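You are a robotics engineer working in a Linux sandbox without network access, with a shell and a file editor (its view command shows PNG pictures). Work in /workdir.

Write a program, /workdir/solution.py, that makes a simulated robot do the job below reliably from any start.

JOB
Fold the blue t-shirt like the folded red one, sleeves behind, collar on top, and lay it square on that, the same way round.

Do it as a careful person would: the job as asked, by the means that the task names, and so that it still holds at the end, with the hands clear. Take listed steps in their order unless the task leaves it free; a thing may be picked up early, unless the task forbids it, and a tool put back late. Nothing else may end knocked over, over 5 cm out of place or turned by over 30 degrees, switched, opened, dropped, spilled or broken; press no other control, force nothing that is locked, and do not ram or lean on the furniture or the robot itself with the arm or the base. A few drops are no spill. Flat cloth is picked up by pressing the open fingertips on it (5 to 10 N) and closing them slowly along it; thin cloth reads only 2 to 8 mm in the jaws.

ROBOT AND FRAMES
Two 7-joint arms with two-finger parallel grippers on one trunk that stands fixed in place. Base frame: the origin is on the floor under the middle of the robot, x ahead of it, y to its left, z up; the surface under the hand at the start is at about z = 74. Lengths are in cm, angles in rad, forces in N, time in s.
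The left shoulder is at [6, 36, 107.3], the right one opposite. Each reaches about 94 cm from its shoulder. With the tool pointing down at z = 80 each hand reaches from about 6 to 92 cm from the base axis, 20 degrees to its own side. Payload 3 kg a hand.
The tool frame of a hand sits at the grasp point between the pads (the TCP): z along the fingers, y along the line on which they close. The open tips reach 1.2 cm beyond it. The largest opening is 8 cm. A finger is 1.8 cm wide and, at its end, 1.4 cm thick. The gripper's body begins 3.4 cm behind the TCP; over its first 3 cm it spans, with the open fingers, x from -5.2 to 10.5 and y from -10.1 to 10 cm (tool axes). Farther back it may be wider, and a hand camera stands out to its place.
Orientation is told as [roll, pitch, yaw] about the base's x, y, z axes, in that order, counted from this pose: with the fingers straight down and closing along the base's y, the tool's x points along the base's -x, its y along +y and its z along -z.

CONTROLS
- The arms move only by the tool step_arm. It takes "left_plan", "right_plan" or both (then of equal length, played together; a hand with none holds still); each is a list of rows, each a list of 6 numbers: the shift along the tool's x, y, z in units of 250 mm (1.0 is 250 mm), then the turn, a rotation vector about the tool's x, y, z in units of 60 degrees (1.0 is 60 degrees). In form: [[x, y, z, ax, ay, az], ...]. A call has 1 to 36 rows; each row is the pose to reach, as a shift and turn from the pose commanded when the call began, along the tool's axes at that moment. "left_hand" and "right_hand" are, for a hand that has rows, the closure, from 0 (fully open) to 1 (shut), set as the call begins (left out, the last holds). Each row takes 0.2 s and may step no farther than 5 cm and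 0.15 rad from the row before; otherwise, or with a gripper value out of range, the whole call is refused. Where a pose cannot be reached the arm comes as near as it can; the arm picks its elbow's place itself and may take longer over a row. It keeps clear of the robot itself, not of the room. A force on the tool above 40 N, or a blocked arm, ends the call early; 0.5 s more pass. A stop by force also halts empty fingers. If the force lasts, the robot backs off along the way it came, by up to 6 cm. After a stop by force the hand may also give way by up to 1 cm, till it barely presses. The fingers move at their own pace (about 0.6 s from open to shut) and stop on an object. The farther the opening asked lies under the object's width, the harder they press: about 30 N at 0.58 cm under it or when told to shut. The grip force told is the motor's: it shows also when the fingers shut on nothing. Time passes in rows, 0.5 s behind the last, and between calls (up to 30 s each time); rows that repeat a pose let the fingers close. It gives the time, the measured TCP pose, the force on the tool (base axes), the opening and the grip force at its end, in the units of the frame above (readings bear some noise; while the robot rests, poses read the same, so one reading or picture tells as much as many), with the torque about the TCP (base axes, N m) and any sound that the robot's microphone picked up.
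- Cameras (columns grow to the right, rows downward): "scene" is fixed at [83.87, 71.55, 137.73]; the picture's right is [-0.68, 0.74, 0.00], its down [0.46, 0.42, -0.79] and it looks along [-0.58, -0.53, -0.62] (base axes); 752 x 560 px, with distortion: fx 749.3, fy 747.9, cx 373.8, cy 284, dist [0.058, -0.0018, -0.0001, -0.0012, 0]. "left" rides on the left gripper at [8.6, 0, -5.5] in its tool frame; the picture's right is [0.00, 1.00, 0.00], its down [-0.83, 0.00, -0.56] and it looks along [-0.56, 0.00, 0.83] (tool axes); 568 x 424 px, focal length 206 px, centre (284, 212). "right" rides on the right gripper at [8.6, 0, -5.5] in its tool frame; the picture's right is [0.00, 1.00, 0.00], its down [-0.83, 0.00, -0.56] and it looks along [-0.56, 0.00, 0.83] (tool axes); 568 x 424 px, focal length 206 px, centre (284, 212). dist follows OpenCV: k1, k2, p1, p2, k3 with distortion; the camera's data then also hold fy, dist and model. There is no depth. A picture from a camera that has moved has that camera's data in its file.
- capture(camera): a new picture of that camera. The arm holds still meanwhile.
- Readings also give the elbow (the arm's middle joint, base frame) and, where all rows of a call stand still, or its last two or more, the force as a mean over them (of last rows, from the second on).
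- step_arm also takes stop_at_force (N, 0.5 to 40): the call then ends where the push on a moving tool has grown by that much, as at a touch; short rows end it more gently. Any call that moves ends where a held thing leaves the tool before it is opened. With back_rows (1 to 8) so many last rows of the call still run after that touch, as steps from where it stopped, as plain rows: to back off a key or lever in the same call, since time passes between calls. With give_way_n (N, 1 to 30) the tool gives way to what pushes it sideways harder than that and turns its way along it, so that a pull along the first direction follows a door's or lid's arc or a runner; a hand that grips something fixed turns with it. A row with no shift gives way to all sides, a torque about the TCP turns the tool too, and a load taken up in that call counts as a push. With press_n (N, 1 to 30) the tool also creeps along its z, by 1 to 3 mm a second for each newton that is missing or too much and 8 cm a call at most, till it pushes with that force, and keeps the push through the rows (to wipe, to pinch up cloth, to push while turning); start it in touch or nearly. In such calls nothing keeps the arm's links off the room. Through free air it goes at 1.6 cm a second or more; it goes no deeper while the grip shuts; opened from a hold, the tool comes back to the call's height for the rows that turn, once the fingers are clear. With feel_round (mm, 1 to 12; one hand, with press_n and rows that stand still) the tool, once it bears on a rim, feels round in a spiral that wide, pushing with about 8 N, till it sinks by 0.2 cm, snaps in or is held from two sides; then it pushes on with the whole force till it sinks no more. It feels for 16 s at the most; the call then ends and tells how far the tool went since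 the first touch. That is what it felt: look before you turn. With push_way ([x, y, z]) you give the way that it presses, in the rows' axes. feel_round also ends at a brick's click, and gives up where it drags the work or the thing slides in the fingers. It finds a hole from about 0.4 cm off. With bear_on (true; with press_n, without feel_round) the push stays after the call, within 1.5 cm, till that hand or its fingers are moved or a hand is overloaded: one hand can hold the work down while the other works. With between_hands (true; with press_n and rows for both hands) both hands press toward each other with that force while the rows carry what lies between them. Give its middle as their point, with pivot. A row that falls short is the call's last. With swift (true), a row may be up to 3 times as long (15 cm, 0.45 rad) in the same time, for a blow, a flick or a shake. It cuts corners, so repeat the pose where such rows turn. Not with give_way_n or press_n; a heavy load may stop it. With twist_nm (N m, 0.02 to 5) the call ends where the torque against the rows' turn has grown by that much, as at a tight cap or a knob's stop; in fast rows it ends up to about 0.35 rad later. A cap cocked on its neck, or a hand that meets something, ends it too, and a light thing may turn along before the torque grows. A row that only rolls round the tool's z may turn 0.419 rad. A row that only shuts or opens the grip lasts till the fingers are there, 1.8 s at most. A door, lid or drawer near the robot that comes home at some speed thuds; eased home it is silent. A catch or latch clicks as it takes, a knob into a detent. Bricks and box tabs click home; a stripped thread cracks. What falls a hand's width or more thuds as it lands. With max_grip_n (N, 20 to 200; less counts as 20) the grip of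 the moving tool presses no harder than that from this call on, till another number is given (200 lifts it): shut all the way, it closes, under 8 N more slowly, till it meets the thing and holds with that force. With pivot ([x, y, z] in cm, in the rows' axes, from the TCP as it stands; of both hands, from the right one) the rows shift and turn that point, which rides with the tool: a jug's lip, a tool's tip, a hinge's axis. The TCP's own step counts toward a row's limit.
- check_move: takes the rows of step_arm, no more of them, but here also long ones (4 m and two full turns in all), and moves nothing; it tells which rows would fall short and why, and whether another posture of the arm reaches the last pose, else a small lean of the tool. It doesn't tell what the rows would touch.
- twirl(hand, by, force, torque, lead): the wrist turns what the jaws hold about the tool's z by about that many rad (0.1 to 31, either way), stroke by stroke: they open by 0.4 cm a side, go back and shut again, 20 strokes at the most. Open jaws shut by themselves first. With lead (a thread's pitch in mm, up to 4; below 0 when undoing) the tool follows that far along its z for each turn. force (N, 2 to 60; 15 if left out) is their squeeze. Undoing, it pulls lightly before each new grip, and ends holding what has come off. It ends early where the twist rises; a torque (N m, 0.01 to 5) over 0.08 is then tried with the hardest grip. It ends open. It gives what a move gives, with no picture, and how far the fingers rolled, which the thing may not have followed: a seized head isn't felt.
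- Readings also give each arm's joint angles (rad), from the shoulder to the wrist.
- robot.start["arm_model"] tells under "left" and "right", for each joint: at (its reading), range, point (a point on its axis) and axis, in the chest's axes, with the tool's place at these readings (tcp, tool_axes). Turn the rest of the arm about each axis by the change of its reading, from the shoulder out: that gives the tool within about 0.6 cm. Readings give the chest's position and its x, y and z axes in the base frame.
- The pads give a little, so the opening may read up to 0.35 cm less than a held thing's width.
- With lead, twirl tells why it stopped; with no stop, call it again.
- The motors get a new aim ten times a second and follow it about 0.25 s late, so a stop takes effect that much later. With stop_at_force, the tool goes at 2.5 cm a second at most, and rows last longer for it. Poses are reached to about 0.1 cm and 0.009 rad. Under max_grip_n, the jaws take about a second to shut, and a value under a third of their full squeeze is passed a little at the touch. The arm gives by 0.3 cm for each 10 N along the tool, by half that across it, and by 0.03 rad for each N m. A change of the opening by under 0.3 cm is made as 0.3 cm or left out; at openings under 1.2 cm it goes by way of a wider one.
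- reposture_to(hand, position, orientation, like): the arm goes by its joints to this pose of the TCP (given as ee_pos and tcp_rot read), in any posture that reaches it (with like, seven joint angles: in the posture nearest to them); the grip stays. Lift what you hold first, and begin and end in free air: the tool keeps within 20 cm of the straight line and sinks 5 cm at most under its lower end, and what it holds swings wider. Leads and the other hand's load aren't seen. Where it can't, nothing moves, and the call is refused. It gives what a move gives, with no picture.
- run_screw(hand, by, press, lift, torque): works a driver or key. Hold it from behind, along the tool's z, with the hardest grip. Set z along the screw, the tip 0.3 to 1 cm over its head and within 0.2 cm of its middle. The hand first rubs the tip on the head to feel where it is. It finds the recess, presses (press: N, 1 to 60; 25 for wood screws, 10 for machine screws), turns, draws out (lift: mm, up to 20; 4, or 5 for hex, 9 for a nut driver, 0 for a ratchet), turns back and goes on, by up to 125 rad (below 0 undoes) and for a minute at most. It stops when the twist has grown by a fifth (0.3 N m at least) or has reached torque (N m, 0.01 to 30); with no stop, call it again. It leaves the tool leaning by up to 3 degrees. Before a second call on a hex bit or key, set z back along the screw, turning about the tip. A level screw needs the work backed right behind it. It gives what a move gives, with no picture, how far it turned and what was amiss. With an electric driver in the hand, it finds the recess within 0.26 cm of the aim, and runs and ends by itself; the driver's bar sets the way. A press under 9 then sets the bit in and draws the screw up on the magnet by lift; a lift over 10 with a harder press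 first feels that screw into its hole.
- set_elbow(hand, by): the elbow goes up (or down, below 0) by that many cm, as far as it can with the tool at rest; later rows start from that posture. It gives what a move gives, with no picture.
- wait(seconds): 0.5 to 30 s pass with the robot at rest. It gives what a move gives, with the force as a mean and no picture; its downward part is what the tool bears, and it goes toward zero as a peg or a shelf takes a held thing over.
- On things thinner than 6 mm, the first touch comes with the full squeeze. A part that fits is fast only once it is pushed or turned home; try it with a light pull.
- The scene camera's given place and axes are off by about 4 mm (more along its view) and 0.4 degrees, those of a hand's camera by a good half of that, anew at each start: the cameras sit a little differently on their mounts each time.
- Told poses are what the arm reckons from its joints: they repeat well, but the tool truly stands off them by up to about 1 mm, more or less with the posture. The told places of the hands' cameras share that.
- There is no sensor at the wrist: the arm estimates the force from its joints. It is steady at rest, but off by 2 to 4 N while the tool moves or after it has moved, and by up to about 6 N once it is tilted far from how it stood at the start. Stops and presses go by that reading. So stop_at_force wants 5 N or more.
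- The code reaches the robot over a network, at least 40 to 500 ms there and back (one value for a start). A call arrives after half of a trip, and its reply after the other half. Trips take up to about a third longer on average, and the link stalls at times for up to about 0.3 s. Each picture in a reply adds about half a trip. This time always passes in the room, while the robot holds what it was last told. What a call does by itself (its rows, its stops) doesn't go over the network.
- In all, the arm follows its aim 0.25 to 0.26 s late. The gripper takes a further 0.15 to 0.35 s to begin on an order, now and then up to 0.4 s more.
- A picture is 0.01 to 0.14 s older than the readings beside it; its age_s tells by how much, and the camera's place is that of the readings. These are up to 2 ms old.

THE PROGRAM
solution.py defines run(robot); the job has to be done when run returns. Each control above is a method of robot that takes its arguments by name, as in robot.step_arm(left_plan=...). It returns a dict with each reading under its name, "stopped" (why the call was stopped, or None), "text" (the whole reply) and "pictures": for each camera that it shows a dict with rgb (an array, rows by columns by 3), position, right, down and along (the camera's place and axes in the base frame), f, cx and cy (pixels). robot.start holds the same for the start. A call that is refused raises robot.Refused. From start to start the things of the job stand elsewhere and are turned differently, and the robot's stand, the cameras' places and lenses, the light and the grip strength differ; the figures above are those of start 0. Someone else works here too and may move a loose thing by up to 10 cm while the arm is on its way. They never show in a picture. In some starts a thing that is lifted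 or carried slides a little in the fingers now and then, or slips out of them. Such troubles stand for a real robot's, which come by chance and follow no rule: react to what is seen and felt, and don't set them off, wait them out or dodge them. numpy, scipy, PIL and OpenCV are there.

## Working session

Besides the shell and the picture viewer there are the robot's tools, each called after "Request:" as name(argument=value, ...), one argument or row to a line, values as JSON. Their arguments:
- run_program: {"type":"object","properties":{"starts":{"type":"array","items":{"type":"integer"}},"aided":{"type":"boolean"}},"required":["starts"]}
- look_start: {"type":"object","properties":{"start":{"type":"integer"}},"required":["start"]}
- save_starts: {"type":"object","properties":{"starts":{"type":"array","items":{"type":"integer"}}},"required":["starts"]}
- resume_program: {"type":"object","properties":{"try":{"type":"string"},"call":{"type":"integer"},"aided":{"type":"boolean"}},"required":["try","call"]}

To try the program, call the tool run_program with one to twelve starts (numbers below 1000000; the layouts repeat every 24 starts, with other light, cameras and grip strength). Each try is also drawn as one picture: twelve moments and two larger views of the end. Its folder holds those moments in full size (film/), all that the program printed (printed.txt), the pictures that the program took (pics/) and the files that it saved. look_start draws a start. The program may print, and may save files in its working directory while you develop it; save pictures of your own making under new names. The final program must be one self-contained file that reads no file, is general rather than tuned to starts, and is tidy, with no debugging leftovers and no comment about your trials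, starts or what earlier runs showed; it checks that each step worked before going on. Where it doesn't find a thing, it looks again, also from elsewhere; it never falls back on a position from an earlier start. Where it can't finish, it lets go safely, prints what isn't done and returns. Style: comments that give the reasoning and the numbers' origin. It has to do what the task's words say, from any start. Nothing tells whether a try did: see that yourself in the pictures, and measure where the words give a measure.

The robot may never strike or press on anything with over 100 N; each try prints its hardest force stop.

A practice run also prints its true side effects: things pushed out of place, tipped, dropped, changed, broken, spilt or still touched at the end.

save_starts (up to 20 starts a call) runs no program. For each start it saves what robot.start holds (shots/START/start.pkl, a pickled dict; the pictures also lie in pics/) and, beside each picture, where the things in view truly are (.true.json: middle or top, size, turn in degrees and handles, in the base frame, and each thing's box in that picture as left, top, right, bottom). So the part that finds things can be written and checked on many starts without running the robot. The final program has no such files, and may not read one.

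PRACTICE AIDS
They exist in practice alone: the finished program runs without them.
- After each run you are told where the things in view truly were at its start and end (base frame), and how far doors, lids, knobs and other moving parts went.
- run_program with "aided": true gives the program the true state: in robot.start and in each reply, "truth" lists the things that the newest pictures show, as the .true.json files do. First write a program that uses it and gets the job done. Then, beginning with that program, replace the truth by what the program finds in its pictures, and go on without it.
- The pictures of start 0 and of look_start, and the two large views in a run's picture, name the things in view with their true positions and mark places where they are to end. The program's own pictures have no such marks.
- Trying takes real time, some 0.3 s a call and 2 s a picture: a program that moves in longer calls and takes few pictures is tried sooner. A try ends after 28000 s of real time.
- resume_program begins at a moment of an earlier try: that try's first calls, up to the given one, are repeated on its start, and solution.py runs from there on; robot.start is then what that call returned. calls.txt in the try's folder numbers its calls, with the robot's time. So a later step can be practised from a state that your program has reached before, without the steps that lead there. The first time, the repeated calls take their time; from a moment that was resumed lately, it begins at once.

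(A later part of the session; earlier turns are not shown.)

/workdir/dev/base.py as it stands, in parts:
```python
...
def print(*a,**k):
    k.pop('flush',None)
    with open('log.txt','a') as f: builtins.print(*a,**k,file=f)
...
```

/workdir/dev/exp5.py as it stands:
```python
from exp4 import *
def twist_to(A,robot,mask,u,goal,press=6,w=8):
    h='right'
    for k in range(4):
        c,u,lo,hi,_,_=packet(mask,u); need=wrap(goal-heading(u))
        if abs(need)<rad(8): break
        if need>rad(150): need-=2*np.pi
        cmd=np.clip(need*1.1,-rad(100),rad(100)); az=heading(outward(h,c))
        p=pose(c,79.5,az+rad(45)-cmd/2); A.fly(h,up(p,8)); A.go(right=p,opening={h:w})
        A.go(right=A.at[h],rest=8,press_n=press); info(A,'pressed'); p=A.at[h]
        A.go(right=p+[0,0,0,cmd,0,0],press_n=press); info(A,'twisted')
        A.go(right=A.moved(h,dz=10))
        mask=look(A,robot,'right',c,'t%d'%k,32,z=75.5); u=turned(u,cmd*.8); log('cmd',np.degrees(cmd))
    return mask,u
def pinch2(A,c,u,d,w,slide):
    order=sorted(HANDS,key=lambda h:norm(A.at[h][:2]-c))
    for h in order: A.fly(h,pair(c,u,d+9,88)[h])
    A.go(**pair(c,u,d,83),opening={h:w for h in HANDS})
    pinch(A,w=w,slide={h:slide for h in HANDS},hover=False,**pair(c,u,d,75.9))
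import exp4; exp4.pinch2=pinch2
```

```bash
cd /workdir; cat dev/exp8.py dev/exp9.py dev/exp10.py dev/exp11.py; cat /tmp/v.py /tmp/v2.py; cat solution.py
```

```text
from exp7 import *
def twist_to(A,robot,R,mask,u,goal,press=6,w=8):
    h='right'
    for k in range(3):
        c,u,lo,hi,_,_=packet(mask,u); need=wrap(goal-heading(u))
        if abs(need)<rad(20): break
        if need>rad(150): need-=2*np.pi
        cmd=np.clip(need*1.1,-rad(200),rad(200)); az=heading(outward(h,c))
        p=pose(c,79.5,az+rad(45)-cmd/2); A.fly(h,up(p,8)); A.go(right=[p,up(p,-2.6)],opening={h:w},speed=10)
        A.go(right=A.at[h],rest=4,press_n=press); p=A.at[h]; log('pressed',p[2])
        A.go(right=p+[*np.clip([R.edge+19,c[1]]-c,-6,6),0,cmd,0,0],press_n=press); c=A.at[h][:2]; log('twisted',A.at[h][2])
        A.go(right=A.moved(h,dz=10))
        mask=look(A,robot,'right',c,'t%d'%k,32,z=75.5); u=turned(u,cmd*.9); log('cmd',np.degrees(cmd))
    return mask,u
def turn_over(A,robot,R,mask,u,w=5,d=6.3):
    pu=way(R.yaw); pl=across(pu)
    c,u,lo,hi,rt,lt=packet(mask,u); f=-u; l=across(f); c=c+across(u)*(rt+lt)/2; m=c+u*(lo+w/2-.7)
    for h in sorted(HANDS,key=lambda h:norm(A.at[h][:2]-m)): A.fly(h,pair(m,f,d+9,88)[h])
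    A.go(**pair(m,f,d,83,fwd=-8),opening={h:w for h in HANDS})
    pinch(A,w=w,slide={h:u*(w/2-.2) for h in HANDS},hover=False,**pair(m,f,d,76.4,fwd=-8)); o=c+u*(lo+w-.9)
    A.go(**seq([pair(o+u*a,f,d+.3,z) for a,z in ((1,82),(4,90),(7,97),(7,100))]),speed=16)
    pc=R.pile+31*pl; pc[0]=np.clip(pc[0],R.edge+17,66)
    Q=lambda a,z,fwd=0:pair(pc+pu*a,pu,d+.3,74+z,fwd=fwd)
    A.go(**seq([Q(12,25),Q(10.5,21),Q(6,18),Q(0,14,5),Q(-5,8.5,12),Q(-8,4.5,16),Q(-9.5,3,18)]),speed=14,rest=1); l=pl; back=-pu*1.5
    A.go(**{h:[A.at[h],A.at[h],A.moved(h,*(.5*back)),A.moved(h,*(back+SIDE[h]*l),2.5),A.moved(h,*(back+SIDE[h]*l*3),7),A.moved(h,*(back+SIDE[h]*l*9),11)] for h in HANDS},opening={h:w for h in HANDS})
    return look(A,robot,'right',pc,'d1',32,z=75.5),pu
def can(w,most=52):
    return all(norm(within_reach(h,p)[4:])<rad(most) for h,p in w.items())
def lay_on(A,robot,R,mask,u,w=4.6,d=6.6,swing=10):
    pu=way(R.yaw); pl=across(pu)
    c,u,lo,hi,rt,lt=packet(mask,u); f=-u; l=across(f); c=c+across(u)*(rt+lt)/2; m=c+u*(lo+w/2-.7)
    for h in sorted(HANDS,key=lambda h:norm(A.at[h][:2]-m)): A.fly(h,pair(m,f,d+9,88)[h])
    A.go(**pair(m,f,d,83,fwd=-8),opening={h:w for h in HANDS})
    pinch(A,w=w,slide={h:u*(w/2-.2) for h in HANDS},hover=False,**pair(m,f,d,76.4,fwd=-8)); o=c+u*(lo+w-.9)
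    A.go(**seq([pair(o+u*a,f,d+.3,z) for a,z in ((1,82),(4,90),(7,97),(7,102))]),speed=16)
    Q=lambda a,z,fwd=0:pair(R.pile+pu*a,pu,d+.3,78.2+z,fwd=fwd)
    def lim(a,z,fwd):
        while not can(Q(a,z,fwd)): a-=.25
        return a
    top=lim(10,20,35); pts=[(top-swing,23.5,35),(top,23.5,35),(top,17,35),(min(2,top-1),12.5,33),(-2,9,28),(-4.5,6.5,25),(-6.5,4.5,22),(-8,3,18)]
    pts=[(lim(*k),*k[1:]) for k in pts]; log(pts)
    ws=[{h:within_reach(h,p) for h,p in Q(*k).items()} for k in pts]
    for h in HANDS: ws[0][h][3:]=ws[1][h][3:]
    A.go(**ws[0],speed=16,rest=5); info(A,'over')
    A.go(**seq(ws[1:]),speed=74,rest=1); info(A,'laid'); l=pl; back=-pu*1.5
    A.go(**{h:[A.at[h],A.at[h],A.moved(h,*(.5*back)),A.moved(h,*(back+SIDE[h]*l),2.5),A.moved(h,*(back+SIDE[h]*l*3),7),A.moved(h,*(back+SIDE[h]*l*9),11)] for h in HANDS},opening={h:w for h in HANDS})
    m=look(A,robot,'right',R.pile,'d1',32,z=79.5,yaw=R.yaw); packet(m,pu)
    A.fly('right',eye_at('right',np.array([*(R.pile-22*pu-14*pl),92]),[*R.pile,78])); watch(A,robot,'right','w0')
    return m,pu
from exp6 import eye_at,watch
from exp8 import *
def one_hand(A,robot,R,mask,u,w=6):
    pu=way(R.yaw); pl=across(pu); h='right'
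    c,u,lo,hi,rt,lt=packet(mask,u); c=c+across(u)*(rt+lt)/2; m=c+u*(lo+w/2-.7)
    g=pose(m,76.3,heading(u)+rad(90),rad(8)*u)
    pinch(A,w=w,slide={h:u*(w/2-.2)},right=g); o=c+u*(lo+w-.9); yaw=g[3]
    A.go(right=[pose(o+u*a,z,yaw) for a,z in ((1,82),(4,90),(7,97),(7,103))],speed=16)
    A.fly('left',eye_at('left',np.array([42,30,104.]),[64,8,88])); watch(A,robot,'left','w0')
    Q=lambda a,z,fwd=0:pose(R.pile+pu*a,78.2+z,R.yaw-rad(90),rad(fwd)*pu)
    A.go(right=Q(8,25),speed=16,rest=3)
    A.fly('left',eye_at('left',np.array([56,-3,100.]),[80,-31,88])); watch(A,robot,'left','w1')
    A.go(right=[Q(8,20),Q(5,17.5),Q(0,14,5),Q(-5,8.5,12),Q(-7.5,4.5,16),Q(-8.5,3,18)],speed=14,rest=1); watch(A,robot,'left','w2')
    let_go(A,{h:-pu*1.5},4.6)
    m=look(A,robot,'right',R.pile,'d1',32,z=79.5,yaw=R.yaw); packet(m,pu)
    return m,pu
def slide(A,robot,R,m,u,d,press,name,at=0,turn=0):
    h='right'; c,u,lo,hi,_,_=packet(m,u); c=c+at*u
    p=pose(c,84,heading(u)); A.fly(h,up(p,8)); A.go(right=[p,up(p,-2)],opening={h:8},speed=10)
    A.go(right=A.at[h],rest=8,press_n=press); p=A.at[h]; log('pressed',p[2])
    A.go(right=p+[*d,0,turn,0,0],press_n=press,speed=5); info(A,'slid')
    A.go(right=A.moved(h,dz=10))
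    m=look(A,robot,'right',R.pile,name,32,z=79.5,yaw=R.yaw); packet(m,u)
    log([ (t['name'],t.get('centre'),t.get('yaw_deg',t.get('turn'))) for t in robot.capture(camera='right')['truth']])
    return m
def leave(A,u,back,w):
    l=across(u)
    A.go(**{h:[A.at[h],A.at[h],A.moved(h,*(.5*back)),A.moved(h,*back,.5),A.moved(h,*(1.3*back+SIDE[h]*l),3),A.moved(h,*(1.3*back+SIDE[h]*l*3),7),A.moved(h,*(1.3*back+SIDE[h]*l*9),11)] for h in HANDS},opening={h:w for h in HANDS})
def lay_on(A,robot,R,mask,u,w=4.6,d=6.6,swing=11):
    pu=way(R.yaw); pl=across(pu)
    c,u,lo,hi,rt,lt=packet(mask,u); f=-u; l=across(f); c=c+across(u)*(rt+lt)/2; m=c+u*(lo+w/2-.7)
    for h in sorted(HANDS,key=lambda h:norm(A.at[h][:2]-m)): A.fly(h,pair(m,f,d+9,88)[h])
    A.go(**pair(m,f,d,83,fwd=-8),opening={h:w for h in HANDS})
    pinch(A,w=w,slide={h:u*(w/2-.2) for h in HANDS},hover=False,**pair(m,f,d,76.4,fwd=-8)); o=c+u*(lo+w-.9)
    A.go(**seq([pair(o+u*a,f,d+.3,z) for a,z in ((1,82),(4,90),(7,97),(7,102))]),speed=16)
    Q=lambda a,z,fwd=0:pair(R.pile+pu*a,pu,d+.3,78.2+z,fwd=fwd)
    def lim(a,z,fwd):
        while not can(Q(a,z,fwd)): a-=.25
        return a
    top=lim(10,20,35); pts=[(top-swing,24,35),(top,24,35),(top,22,35),(min(2,top-1),13,33),(-3,8,28),(-5.5,5.5,24),(-7.2,3.8,20),(-8,3,18)]
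    pts=[(lim(*k),*k[1:]) for k in pts]; log(pts)
    ws=[{h:within_reach(h,p) for h,p in Q(*k).items()} for k in pts]
    for h in HANDS: ws[0][h][3:]=ws[1][h][3:]
    A.go(**ws[0],speed=16,rest=5); info(A,'over')
    A.go(**seq(ws[1:]),speed=74,rest=1); info(A,'laid'); leave(A,pu,-pu*3,w)
    m=look(A,robot,'right',R.pile,'d1',32,z=79.5,yaw=R.yaw); packet(m,pu)
    A.fly('right',eye_at('right',np.array([*(R.pile-22*pu-14*pl),92]),[*R.pile,78])); watch(A,robot,'right','w0')
    return m,pu
from exp9 import *
def sweep(A,h,a,b,z,w=5,z1=None,near=None):
    d=unit(b-a); yaw=wrap(heading(d),heading(outward(h,a))+SIDE[h]*rad(-30) if near is None else near,np.pi)
    p=pose(a,TABLE+1.2+z,yaw); A.fly(h,up(p,7))
    A.go(**{h:[up(p,3),p]},opening={h:w},speed=12); info(A,' sweep0')
    A.go(**{h:pose(b,TABLE+1.2+(z1 or z),yaw)},speed=8); info(A,' sweep1')
    A.go(**{h:A.moved(h,dz=7)})
def top(A,robot,h): 
    t=blue(robot.capture(camera=h)); log('   top',t['top_z'],t['centre'],t['own_corners'])
def fold1(A,R,h,start,inward,w,end,peak,lean):
    go_park(A,OTHER[h]); g=grasp(R,h,start,inward,w=w,swing=(0,15,-15,30,-30))
    pinch(A,w=w,slide={h:inward*(w/2-.2)},**{h:g}); flip(A,{h:g},{h:end},peak,lean); let_go(A,{h:inward*1.5},w)
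def folds(A,robot,R,mask):
    F=fit_pattern(mask); log('fit',F.origin,np.degrees(F.angle),F.hit.sum())
    w=3.8
    for h,sg in (('left',1),('right',-1)):
        n=h[0]; inward=-sg*F.left
        ring=F.own(outline(mask)[0]); end=ring[(abs(ring[:,1]-sg*10)<2),0].max(); s=end-4
        ve=edge_at(F,mask,s-1,s+.5,sg); f=8.8; held=ve-.8-w/2
        fold1(A,R,h,F.at(s,sg*(ve-.8)),inward,w,F.at(s+.3,sg*(2*f-held+.6)),1.0,15)
        mask=look(A,robot,h,F.at(22,sg*3),'b1'+n,42,others=False)
        F=Fit(*outline(mask),F.origin,F.angle); log('fit',F.origin,np.degrees(F.angle),F.hit.sum()); inward=-sg*F.left
        s,ds=14,1.8; ve=edge_at(F,mask,s-.5,s+.5,sg); f=9.3; held=ve-.8-w/2
        fold1(A,R,h,F.at(s,sg*(ve-.8)),inward,w,F.at(s-ds,sg*(2*f-held+.8)),.9,25)
        mask=look(A,robot,h,F.at(22,0),'b2'+n,42,others=False); top(A,robot,h)
        if sg>0: F=Fit(*outline(mask),F.origin,F.angle); log('fit',F.origin,np.degrees(F.angle),F.hit.sum())
        sweep(A,h,F.at(12,sg*7.5),F.at(12,-sg*6),1.4,z1=1.4 if sg>0 else 2.1)
        mask=look(A,robot,h,F.at(22,0),'b3'+n,42,others=False); top(A,robot,h)
        if sg>0: F=Fit(*outline(mask),F.origin,F.angle); log('fit',F.origin,np.degrees(F.angle),F.hit.sum())
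    return mask
def half(A,robot,R,mask):
    c,u,lo,hi,b=strip(mask,(1,0)); log('strip',c,u,lo,hi,b.min(),b.max()); fold=hi-22; w=3.8; d=6; l=across(u)
    m=c+u*(lo+w/2-.9)
    for h in sorted(HANDS,key=lambda h:norm(A.at[h][:2]-m)): A.fly(h,pair(m,u,d+9,88)[h])
    A.go(**pair(m,u,d,83),opening={h:w for h in HANDS})
    pinch(A,w=w,slide={h:u*(w/2-.2) for h in HANDS},hover=False,**pair(m,u,d,75.9)); held=lo+w-1.1
    pull=np.clip((c+u*(2*fold-held))[0]-70,0,11); c=c-pull*u
    A.go(**pair(c+u*held,u,d+.3,77.5))
    r=fold-held-.9; ws=[pair(c+u*(held+r*(1-np.cos(a)*.7-.3*(1-2*a/np.pi))),u,d+.3,77.5+.85*r*np.sin(a)) for a in np.linspace(0,np.pi,8)[1:]]
    A.go(**seq(ws),speed=18,rest=1); e=c+u*(held+2*r)
    A.go(**seq([pair(e,u,d+.3,77.7,fwd=8)]*3+[pair(e+u*k,u,d+.3,z,fwd=10) for k,z in ((2,77.7),(4,77.5),(6,77.3),(8,77.3))]+[pair(e+u*8,u,d+k,z) for k,z in ((1,81),(9,88))]),opening={h:w for h in HANDS},speed=12)
    m=look(A,robot,'right',c+u*10,'c1',32,z=75.5); top(A,robot,'right')
    return m,u
from exp10 import *
def under(A,robot,R,F,sg,f=9.3,w=3.8,s=(7,37),H=16.5):
    out=sg*F.left; u=F.up
    a={'left':F.at(s[0],sg*f),'right':F.at(s[1],sg*f)}
    g={'left':grasp(R,'left',a['left'],out,near=0,w=w),'right':pose(a['right'],75.9,heading(u)+np.pi,rad(28)*u)}
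    A.fly('left',up(g['left'],10)); A.fly('right',up(g['right'],10)); info(A,'hover')
    pinch(A,w=w,hover=False,**g)
    at={h:A.at[h].copy() for h in HANDS}
    def P(v,z,lean=0): return {h:pose(at[h][:2]+v*out+SIDE[h]*.3*u,TABLE+z,at[h][3],at[h][4:]-rad(lean)*out) for h in HANDS}
    A.go(**seq([P(-2,7),P(-6,13),P(-8,H)]),speed=14,rest=2); info(A,'lifted')
    A.go(**seq([P(-6,H-2),P(-.5,9,4),P(5,4.5,10),P(8,3.2,14)]),speed=14,rest=1); info(A,'laid')
    A.go(**seq([P(8,3.2,14)]*3+[P(10,3.2,14),P(12,4,14),P(13,10,5)]),opening={h:w for h in HANDS},speed=14)
    go_park(A,'right')
def lay_half(A,robot,R,mask,w=5,d=6.6,swing=11):
    pu=way(R.yaw); pl=across(pu)
    c,u,lo,hi,b=strip(mask,(1,0)); l=across(u); log('strip',c,np.degrees(heading(u)),lo,hi,b.min(),b.max()); m=c+u*(hi-22)
    for h in sorted(HANDS,key=lambda h:norm(A.at[h][:2]-m)): A.fly(h,pair(m,u,d+9,88)[h])
    A.go(**pair(m,u,d,83),opening={h:w for h in HANDS})
    pinch(A,w=w,hover=False,**pair(m,u,d,76.2))
    A.go(**pair(m,u,d+.3,101),speed=14)
    Q=lambda a,z,fwd=0:pair(R.pile+pu*a,pu,d+.3,78.2+z,fwd=fwd)
    def lim(a,z,fwd):
        while not can(Q(a,z,fwd)): a-=.25
        return a
    top=lim(10,20,35); pts=[(top-swing,25,35),(top,25,35),(top,23,35),(min(2,top-1),14,33),(-3.5,8.5,28),(-6.5,5.5,24),(-8.3,3.8,20),(-9.3,3,18)]
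    pts=[(lim(*k),*k[1:]) for k in pts]; log(pts)
    ws=[{h:within_reach(h,p) for h,p in Q(*k).items()} for k in pts]
    for h in HANDS: ws[0][h][3:]=ws[1][h][3:]
    A.go(**ws[0],speed=16,rest=5); info(A,'over')
    A.go(**seq(ws[1:]),speed=74,rest=1); info(A,'laid'); leave(A,pu,-pu*3,w)
    m=look(A,robot,'right',R.pile,'d1',32,z=79.5,yaw=R.yaw); packet(m,pu); top_=blue(robot.capture(camera='right')); log(top_)
    A.fly('right',eye_at('right',np.array([*(R.pile-22*pu-14*pl),92]),[*R.pile,78])); watch(A,robot,'right','w0')
    return m,pu
def under(A,robot,R,F,sg,drag,f=9.3,w=3.8,s=(7,37),H=16.5):
    out=sg*F.left; u=F.up
    a={'left':F.at(s[0],sg*f),'right':F.at(s[1],sg*f)}
    g={'left':grasp(R,'left',a['left'],out,near=-np.pi,w=w),'right':pose(a['right'],75.9,heading(u),rad(15)*u)}
    A.fly('left',up(g['left'],10)); A.fly('right',up(g['right'],10)); info(A,'hover')
    pinch(A,w=w,hover=False,slide={h:-out*(w/2-.2) for h in HANDS},**g)
    at={h:A.at[h].copy() for h in HANDS}
    def P(v,z,lean=0): return {h:pose(at[h][:2]+v*out+SIDE[h]*.3*u,TABLE+z,at[h][3],at[h][4:]-rad(lean)*out) for h in HANDS}
    k=drag
    A.go(**seq([P(-2.5+.2*k,6),P(-7+.5*k,11.5),P(-13+k,H)]),speed=14,rest=2); info(A,'lifted')
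    A.go(**seq([P(-12+k,H-2.5),P(-8+k,9,3),P(-3.5+k,4.8,8),P(.5+k,3.2,14)]),speed=14,rest=1); info(A,'laid')
    A.go(**seq([P(.5+k,3.2,14)]*3+[P(2.5+k,3.2,14),P(4.5+k,4,14),P(5.5+k,10,5)]),opening={h:w for h in HANDS},speed=14)
    go_park(A,'right')
import sys,pickle,glob,re,json; sys.path.insert(0,'dev')
from eyes import *
from devtools import heapframe
L=json.load(open('dev/layouts.json'))
def red_mask(rgb,seen):
    r,g,b=cv2.GaussianBlur(rgb,(0,0),.8).transpose(2,0,1)
    return largest(cv2.morphologyEx(((r>1.75*g+5)&(r>1.75*b+5)&seen).astype(np.uint8),cv2.MORPH_OPEN,disc(.5)))
def table(rgb,seen):
    X,Y=GRID[:,0,0],GRID[0,:,1]
    level=np.log(cv2.GaussianBlur(rgb,(0,0),1).sum(2)+10); level[~seen]=np.nan
    step=(level[:-4]-level[4:])[:,abs(Y-15)<20]
    rows=np.isfinite(step).mean(1)>.9
    score=np.where(rows,np.median(np.nan_to_num(step),1),0); edge=X[2:-2][score.argmax()]
    band=cv2.GaussianBlur(rgb,(0,0),1)[(X>edge+8)&(X<edge+35)]; ok=seen[(X>edge+8)&(X<edge+35)]
    c=np.log(band+5); st=norm(c[:,:-6]-c[:,6:],axis=2)*(ok[:,:-6]&ok[:,6:])
    sc=np.percentile(st,35,axis=0)*(Y[3:-3]>25); return edge,score.max(),np.sort(score)[-12],Y[3:-3][sc.argmax()],sc.max()
def pile(mask):
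    P=GRID[mask]; c,(w,h),a=cv2.minAreaRect(P.astype(np.float32)); a=rad(a)+(np.pi/2 if h>w else 0); c=np.array(c)
    s=(P-c)@way(a)
    if s.mean()>0: a+=np.pi
    return c,wrap(a),max(w,h),min(w,h),s.mean()
def lobes(mask,r):
    rest=mask&(cv2.dilate(cv2.morphologyEx(mask.astype(np.uint8),cv2.MORPH_OPEN,disc(r)),disc(.3))==0)
    n,lab,st,ce=cv2.connectedComponentsWithStats(rest.astype(np.uint8))
    o=np.argsort(-st[1:,4])[:3]+1
    return [(st[k,4]/16,to_xy(ce[k])) for k in o]
for d in sorted(glob.glob('runs/028_*'),key=lambda d:int(d.split('start')[1])):
    n=int(d.split('start')[1]); l=L[n]
    p=pickle.load(open(d+'/s1.pkl','rb')); t=table(*plan_view(p,74))
    p=pickle.load(open(d+'/s3.pkl','rb')); c,a,w,h,s=pile(red_mask(*plan_view(p,77.6)))
    print(n,'edge %.1f (%.2f %.2f) wall %.1f (%.2f)'%(t[0]-l['edge'],t[1],t[2],t[3]-l['wall'],t[4]),'pile',turned(c-l['pile'][:2],-a).round(1),round(np.degrees(a)-l['yaw'],1),round(w,1),round(h,1),round(s,2))
    p=pickle.load(open(d+'/s2.pkl','rb')); m=blue_mask(*plan_view(p,75.5)); H,ha=heapframe([t for t in p['truth'] if t['name'].startswith('blue')][0])
    for r in (2.5,3.5): print('     ',r,[(round(A,1),turned(c-H(0,0),-ha).round(1).tolist()) for A,c in lobes(m,r)])
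ims=[]
for n in (0,7,19):
    p=pickle.load(open(f'runs/028_start{n}/s3.pkl','rb')); print([t for t in p['truth'] if 'folded' in t['name']])
    rgb,seen=plan_view(p,77.6); m=red_mask(rgb,seen); c=to_cell(L[n]['pile'][:2]).astype(int)
    im=cv2.resize(np.clip(rgb*1.3,0,255).astype(np.uint8)[c[1]-64:c[1]+64,c[0]-64:c[0]+64],None,fx=3.5,fy=3.5,interpolation=cv2.INTER_CUBIC)
    mm=cv2.resize(m[c[1]-64:c[1]+64,c[0]-64:c[0]+64].astype(np.uint8),None,fx=3.5,fy=3.5,interpolation=0)
    cv2.drawContours(im,cv2.findContours(mm,0,1)[0],-1,(0,255,0),1); ims.append(im)
for n in (0,7,12):
    p=pickle.load(open(f'runs/028_start{n}/s2.pkl','rb'))
    rgb,seen=plan_view(p,75.5); m=blue_mask(rgb,seen); c=to_cell(L[n]['blue'][:2]).astype(int)
    im=cv2.resize(np.clip(rgb*1.3,0,255).astype(np.uint8)[c[1]-64:c[1]+64,c[0]-64:c[0]+64],None,fx=3.5,fy=3.5,interpolation=cv2.INTER_CUBIC)
    mm=cv2.resize(m[c[1]-64:c[1]+64,c[0]-64:c[0]+64].astype(np.uint8),None,fx=3.5,fy=3.5,interpolation=0)
    cv2.drawContours(im,cv2.findContours(mm,0,1)[0],-1,(0,255,0),1); ims.append(im)
cv2.imwrite('/tmp/a.png',np.vstack([np.hstack(ims[:3]),np.hstack(ims[3:])])[...,::-1])
exec(open('/tmp/v.py').read().split("for d in sorted")[0])
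def lobe(mask,r):
    core=cv2.morphologyEx(mask.astype(np.uint8),cv2.MORPH_OPEN,disc(r)); c=GRID[mask].mean(0)
    off=cv2.distanceTransform(1-core,cv2.DIST_L2,5)/PX
    n,lab=cv2.connectedComponents((mask&(off>.3)).astype(np.uint8))
    out=[]
    for k in range(1,n):
        P=GRID[lab==k]; out.append((len(P)/16*norm(P.mean(0)-c)**2/100,GRID[(lab==k)&(off<.75)].mean(0),P.mean(0)))
    return sorted(out,key=lambda o:-o[0])[:3],c
for d in sorted(glob.glob('runs/028_*'),key=lambda d:int(d.split('start')[1])):
    n=int(d.split('start')[1]); l=L[n]
    p=pickle.load(open(d+'/s2.pkl','rb')); m=blue_mask(*plan_view(p,75.5)); H,ha=heapframe([t for t in p['truth'] if t['name'].startswith('blue')][0])
    for r in (3.5,4.5):
        o,c=lobe(m,r); print(n,r,[(round(float(A),1),turned(q-H(0,0),-ha).round(1).tolist()) for A,q,_ in o],round(np.degrees(heading(o[0][1]-c)-ha)),m.sum()/16)
import sys; sys.path.insert(0,'/workdir/dev')
from exp11 import *
@guard
def run(A,robot):
    R=Room(); L=layout()
    A.fly('right',park('right'))
    look(A,robot,'left',(54,20),'s1',54,others=False)
    look(A,robot,'left',L['blue'][:2],'s2',36,others=False)
    look(A,robot,'right',R.pile+[1,1],'s3',34)
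```

```bash
cd /workdir; cat dev/devtools.py dev/sheet.py dev/side.py; cat dev/exp4.py | head -30; cat dev/exp6.py | head -30; python3 -c "
import json
for i,l in enumerate(json.load(open('dev/layouts.json'))): print(i,l)"; ls runs | tail -50 | tr '\n' ' '
```

```text
import json,os,re,builtins,pickle,time,numpy as np
def startno(): return int(re.search(r'start(\d+)',os.getcwd()).group(1))
def layout(): return json.load(open('/workdir/dev/layouts.json'))[startno()%24]
def log(*a):
    with open('log.txt','a') as f: builtins.print(*[np.round(x,1).tolist() if isinstance(x,np.ndarray) else (round(float(x),2) if isinstance(x,(float,np.floating)) else x) for x in a],file=f)
def info(A,tag):
    l=A.last
    log(tag,'t=%.1f'%l['clock'],*['%s p%s f%s w%.2f e%s'%(h[0].upper(),np.round(l[h+'_ee_pos'],1).tolist(),l[h+'_ft_force'],l[h+'_width'],np.round(l[h+'_elbow']).astype(int).tolist()) for h in('left','right')])
def blue(r):
    for t in (r.get('truth') or []):
        if t['name'].startswith('blue'): return t
def snap(robot,c,name):
    r=robot.capture(camera=c); p=r['pictures'][c]
    pickle.dump(dict(p,truth=r.get('truth')),open(f'{name}.pkl','wb'))
    return blue(r)
def heapframe(t):
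    c=np.array(t['centre'][:2]); d=np.array(t['own_corners'][2])-t['own_corners'][3]; a=np.arctan2(d[1],d[0])-np.arctan2(12.7,-5.2)
    R=np.array([[np.cos(a),-np.sin(a)],[np.sin(a),np.cos(a)]])
    return (lambda x,y: c+R@[x,y]),a
import sys,glob,pickle,re; sys.path.insert(0,'/workdir/dev')
from vis import *
def sheet(run,names,S=5,half=32,cols=4,z=74.6,out='/tmp/a.png',only=None):
    ims=[]
    for d in sorted(glob.glob(f'/workdir/runs/{run}_*'),key=lambda d:int(re.search(r'start(\d+)',d).group(1))):
        n=re.search(r'start(\d+)',d).group(1)
        if only and int(n) not in only: continue
        for name in names:
            try: p=pickle.load(open(f'{d}/{name}.pkl','rb'))
            except Exception: ims.append(np.zeros((int(2*half*S),)*2+(3,),np.uint8)); continue
            t=[t for t in p.get('truth') or [] if t['name'].startswith('blue')]
            c=t[0]['centre'] if t else p.get('centre',[55,20])
            c=np.round(c); kw=dict(x0=c[0]-half,x1=c[0]+half,y0=c[1]-half,y1=c[1]+half,s=S)
            im=ortho(p,z,**kw); g=170/np.percentile(im[im.sum(2)>0],80) if im.any() else 1
            im=grid(np.clip(im*g,0,255).astype(np.uint8),**kw)
            if t:
                for k,P in enumerate(t[0]['own_corners']+[t[0]['neck']]):
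                    q=(int((kw['y1']-P[1])*S),int((kw['x1']-P[0])*S)); cv2.circle(im,q,2,(255,0,0),-1); cv2.putText(im,'0123n'[k],q,0,.45,(255,0,0),1)
            cv2.putText(im,f'{n} {name}',(40,im.shape[0]-6),0,.6,(255,255,255),2)
            ims.append(im)
    while len(ims)%cols: ims.append(np.zeros_like(ims[0]))
    cv2.imwrite(out,np.vstack([np.hstack(ims[i:i+cols]) for i in range(0,len(ims),cols)])[...,::-1])
if __name__=='__main__':
    sheet(sys.argv[1],sys.argv[2].split(','),**eval('dict(%s)'%(sys.argv[3] if len(sys.argv)>3 else '')))
import sys,glob,cv2,numpy as np
a=cv2.imread('/tmp/a.png'); d=sorted(glob.glob('/workdir/runs/%s_*'%sys.argv[1]))[0]
w=cv2.imread(d+'/w0.png')
if w is not None:
    w=cv2.resize(w[::-1,::-1][200:,130:430],None,fx=2,fy=2)[:a.shape[0]]; w=np.vstack([w,np.zeros((a.shape[0]-w.shape[0],w.shape[1],3),np.uint8)]); cv2.imwrite('/tmp/a.png',np.hstack([a,w]))
from exp3 import *
import exp3
def fold_one(A,h,g,inward,w,end,peak,lean):
    pinch(A,w=w,slide={h:inward*(w/2-.2)},**{h:g}); flip(A,{h:g},{h:end},peak,lean); let_go(A,{h:inward*1.5},w)
def folds(A,robot,mask,v1,v2):
    F=fit_pattern(mask); log('fit',F.origin,np.degrees(F.angle),F.hit.sum())
    w=3.8
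    for h,sg in (('left',1),('right',-1)):
        inward=-sg*F.left; k=v1[sg<0]
        ring=F.own(outline(mask)[0]); end=ring[(abs(ring[:,1]-sg*12)<2),0].max(); s=end-k
        ve=edge_at(F,mask,s-1,s+.5,sg); f=8.6; held=ve-.8-w/2
        fold_one(A,h,grasp(h,F.at(s,sg*(ve-.8)),F.left),inward,w,F.at(s+.3,sg*(2*f-held+.6)),1.0,15)
        mask=look(A,robot,h,F.at(22,sg*3),'b1'+h[0],42,others=False)
        F=Fit(*outline(mask),F.origin,F.angle); log('fit',F.origin,np.degrees(F.angle),F.hit.sum()); inward=-sg*F.left
        s,ds=v2[sg<0]; ve=edge_at(F,mask,s-.5,s+.5,sg); f=9; held=ve-.8-w/2
        fold_one(A,h,grasp(h,F.at(s,sg*(ve-.8)),inward),inward,w,F.at(s-ds,sg*(2*f-held+.8)),.9,25)
        mask=look(A,robot,h,F.at(22,0),'b2'+h[0],42,others=False); go_park(A,h)
        if sg>0: F=Fit(*outline(mask),F.origin,F.angle); log('fit',F.origin,np.degrees(F.angle),F.hit.sum())
    return mask
def pair(c,u,d,z,lean=22,fwd=0):
    l=across(u)
    return {h:pose(c+SIDE[h]*l*d,z,heading(u)-SIDE[h]*rad(90),-SIDE[h]*rad(lean)*l+rad(fwd)*u) for h in HANDS}
def seq(ws): return {h:[w[h] for w in ws] for h in HANDS}
def pinch2(A,c,u,d,w,slide):
    for h,p in pair(c,u,d+9,88).items(): A.fly(h,p)
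    A.go(**pair(c,u,d,83),opening={h:w for h in HANDS})
    pinch(A,w=w,slide={h:slide for h in HANDS},hover=False,**pair(c,u,d,75.9))
def leave2(A,u,back,w):
    l=across(u)
    A.go(**{h:[A.at[h],A.at[h],A.moved(h,*(.5*back)),A.moved(h,*(back+SIDE[h]*l),2.5),A.moved(h,*(back+SIDE[h]*l*3),7),A.moved(h,*(back+SIDE[h]*l*9),11)] for h in HANDS},opening={h:w for h in HANDS})
from exp5 import *
def watch(A,robot,h,name):
    r=robot.capture(camera=h); p=r['pictures'][h]; cv2.imwrite(name+'.png',p['rgb'][...,::-1])
def eye_at(h,eye,target):
    d=np.asarray(target,float)-eye; yaw=heading(d); lean=np.arctan2(norm(d[:2]),-d[2])-rad(20)
    p=pose((0,0),0,yaw,lean*way(yaw)); p[:3]=eye-axes(p)@CAMERA; return p
def deep(A,h,edge,inward,z0,w=5,tilt=10,out=.7,near=None):
    g=grasp(h,edge+inward*(w/2-out),inward,near); g[2]=z0+2.2; g[4:]+=rad(tilt)*inward*-1*-1
    # fingers lean inward: the outer finger is the lower one
    g[4:]-=2*rad(tilt)*inward*0
    pinch(A,w=w,dz=0,slide={h:inward*(w/2-.2)},**{h:g})
def side_drag(A,robot,mask,u,lift,w,tilt):
    L=layout(); pa=rad(L['yaw']); pu=way(pa); pc=np.array(L['pile'][:2]); h='right'
    c,u,lo,hi,rt,lt=packet(mask,u); l=across(u); mid=c+u*(lo+hi)/2
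    deep(A,h,mid+l*rt,l,74,w=w,tilt=tilt); p=A.at[h]; held=w-.9
    yaw=p[3]+pa-heading(u); Q=lambda b,z:pose(pc+across(pu)*b,z,yaw)
    A.go(right=[pose(p[:2]-l*2,74+lift*.6,p[3]),Q(16,74+lift)],speed=12); A.fly('left',eye_at('left',np.array([46,10,98.]),[72,-17,78])); watch(A,robot,'left','w0'); info(A,'w0')
    A.go(right=Q(8,74+lift),speed=12); watch(A,robot,'left','w1')
    A.go(right=Q(1,74+lift),speed=12); watch(A,robot,'left','w2')
    A.go(right=[Q(-5,82.5),Q(rt+held-.5,81)],speed=12,rest=1); watch(A,robot,'left','w3'); info(A,'dragged'); let_go(A,{h:-across(pu)*1.5},w)
    watch(A,robot,'left','w4')
    return look(A,robot,'right',pc,'d2',34,z=79.7,yaw=pa)
def side_flip(A,robot,mask,u,w=5,tilt=10,peak=15,speed=22):
    L=layout(); pa=rad(L['yaw']); pu=way(pa); pc=np.array(L['pile'][:2]); h='right'
    c,u,lo,hi,rt,lt=packet(mask,u); l=across(u); mid=c+u*(lo+hi)/2
    deep(A,h,mid+l*lt,-l,74,w=w,tilt=tilt); p=A.at[h]; held=w-.9; r=lt-rt-held; hinge=mid+l*rt
    yaw=p[3]+pa-heading(u); Q=lambda b,z:pose(pc+across(pu)*b,z,yaw)
    arc=[pose(hinge+l*r*np.cos(a),76+peak*np.sin(a),p[3]) for a in rad(np.array([20,45,70,95,120,140]))]
    A.go(right=arc+[Q(14,85),Q(1,84),Q(-4,82.5),Q(rt+held-.5,81)],speed=speed,rest=1); info(A,'dragged'); let_go(A,{h:-across(pu)*1.5},w)
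    return look(A,robot,'right',pc,'d2',34,z=79.7,yaw=pa)
0 {'edge': 30, 'wall': 84, 'pile': [63.0, -2.3, 77.1], 'yaw': 27.0, 'blue': [57.7, 33.6, 76.8]}
1 {'edge': 30, 'wall': 64, 'pile': [63.4, -27.6, 77.1], 'yaw': -13.0, 'blue': [60.5, 14.6, 76.8]}
2 {'edge': 30, 'wall': 64, 'pile': [65.1, -17.5, 77.1], 'yaw': -29.0, 'blue': [61.5, 13.4, 76.8]}
3 {'edge': 40, 'wall': 54, 'pile': [58.6, -35.4, 77.1], 'yaw': -19.0, 'blue': [63.0, 0.7, 76.8]}
4 {'edge': 40, 'wall': 54, 'pile': [60.8, -30.1, 77.1], 'yaw': 22.0, 'blue': [68.9, -3.3, 76.8]}
5 {'edge': 40, 'wall': 59, 'pile': [73.7, -31.2, 77.1], 'yaw': 2.0, 'blue': [69.5, 9.6, 76.8]}
6 {'edge': 30, 'wall': 54, 'pile': [59.9, -25.6, 77.1], 'yaw': -1.0, 'blue': [60.2, 5.6, 76.8]}
7 {'edge': 40, 'wall': 54, 'pile': [65.9, -38.1, 77.1], 'yaw': 2.0, 'blue': [66.7, -0.3, 76.8]}
8 {'edge': 45, 'wall': 69, 'pile': [63.1, -24.1, 77.1], 'yaw': 15.0, 'blue': [68.9, 18.3, 76.8]}
9 {'edge': 40, 'wall': 54, 'pile': [68.3, -34.3, 77.1], 'yaw': 26.0, 'blue': [65.0, 3.7, 76.8]}
10 {'edge': 35, 'wall': 59, 'pile': [53.5, -25.6, 77.1], 'yaw': 27.0, 'blue': [66.2, 1.9, 76.8]}
11 {'edge': 40, 'wall': 54, 'pile': [64.7, -31.8, 77.1], 'yaw': -26.0, 'blue': [64.8, 3.3, 76.8]}
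12 {'edge': 40, 'wall': 54, 'pile': [74.7, -28.1, 77.1], 'yaw': -23.0, 'blue': [66.1, -3.4, 76.8]}
13 {'edge': 35, 'wall': 54, 'pile': [57.7, -33.5, 77.1], 'yaw': 31.0, 'blue': [68.0, 6.3, 76.8]}
14 {'edge': 40, 'wall': 54, 'pile': [74.1, -27.8, 77.1], 'yaw': 8.0, 'blue': [63.8, 2.0, 76.8]}
15 {'edge': 35, 'wall': 59, 'pile': [55.9, -23.1, 77.1], 'yaw': 26.0, 'blue': [66.2, 9.2, 76.8]}
16 {'edge': 35, 'wall': 59, 'pile': [61.4, -25.4, 77.1], 'yaw': -1.0, 'blue': [56.6, 3.8, 76.8]}
17 {'edge': 30, 'wall': 54, 'pile': [57.1, -27.9, 77.1], 'yaw': 0.0, 'blue': [56.9, -2.7, 76.8]}
18 {'edge': 40, 'wall': 54, 'pile': [71.6, -36.1, 77.1], 'yaw': -13.0, 'blue': [68.0, 3.1, 76.8]}
19 {'edge': 30, 'wall': 54, 'pile': [49.9, -36.1, 77.1], 'yaw': 11.0, 'blue': [60.0, -2.8, 76.8]}
20 {'edge': 40, 'wall': 54, 'pile': [74.9, -25.9, 77.1], 'yaw': -4.0, 'blue': [67.3, 4.5, 76.8]}
21 {'edge': 35, 'wall': 59, 'pile': [69.5, -20.1, 77.1], 'yaw': -20.0, 'blue': [64.7, 4.1, 76.8]}
22 {'edge': 35, 'wall': 54, 'pile': [50.1, -32.8, 77.1], 'yaw': 1.0, 'blue': [61.9, -2.4, 76.8]}
23 {'edge': 45, 'wall': 59, 'pile': [78.7, -26.4, 77.1], 'yaw': 3.0, 'blue': [72.4, 11.4, 76.8]}
010_start16 010_start2 010_start3 010_start4 010_start5 010_start6 010_start7 010_start8 010_start9 011_start5 012_start6 013_start5 014_start5 015_start5 016_start5 017_start0 017_start1 017_start10 017_start11 017_start12 017_start13 017_start2 017_start21 017_start23 017_start3 017_start5 017_start8 018_start1 018_start5 019_start5 020_start5 021_start5 022_start5 023_start5 024_start5 025_start5 026_start5 027_start5 028_start0 028_start10 028_start12 028_start13 028_start18 028_start19 028_start2 028_start21 028_start23 028_start3 028_start7 028_start8 
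```

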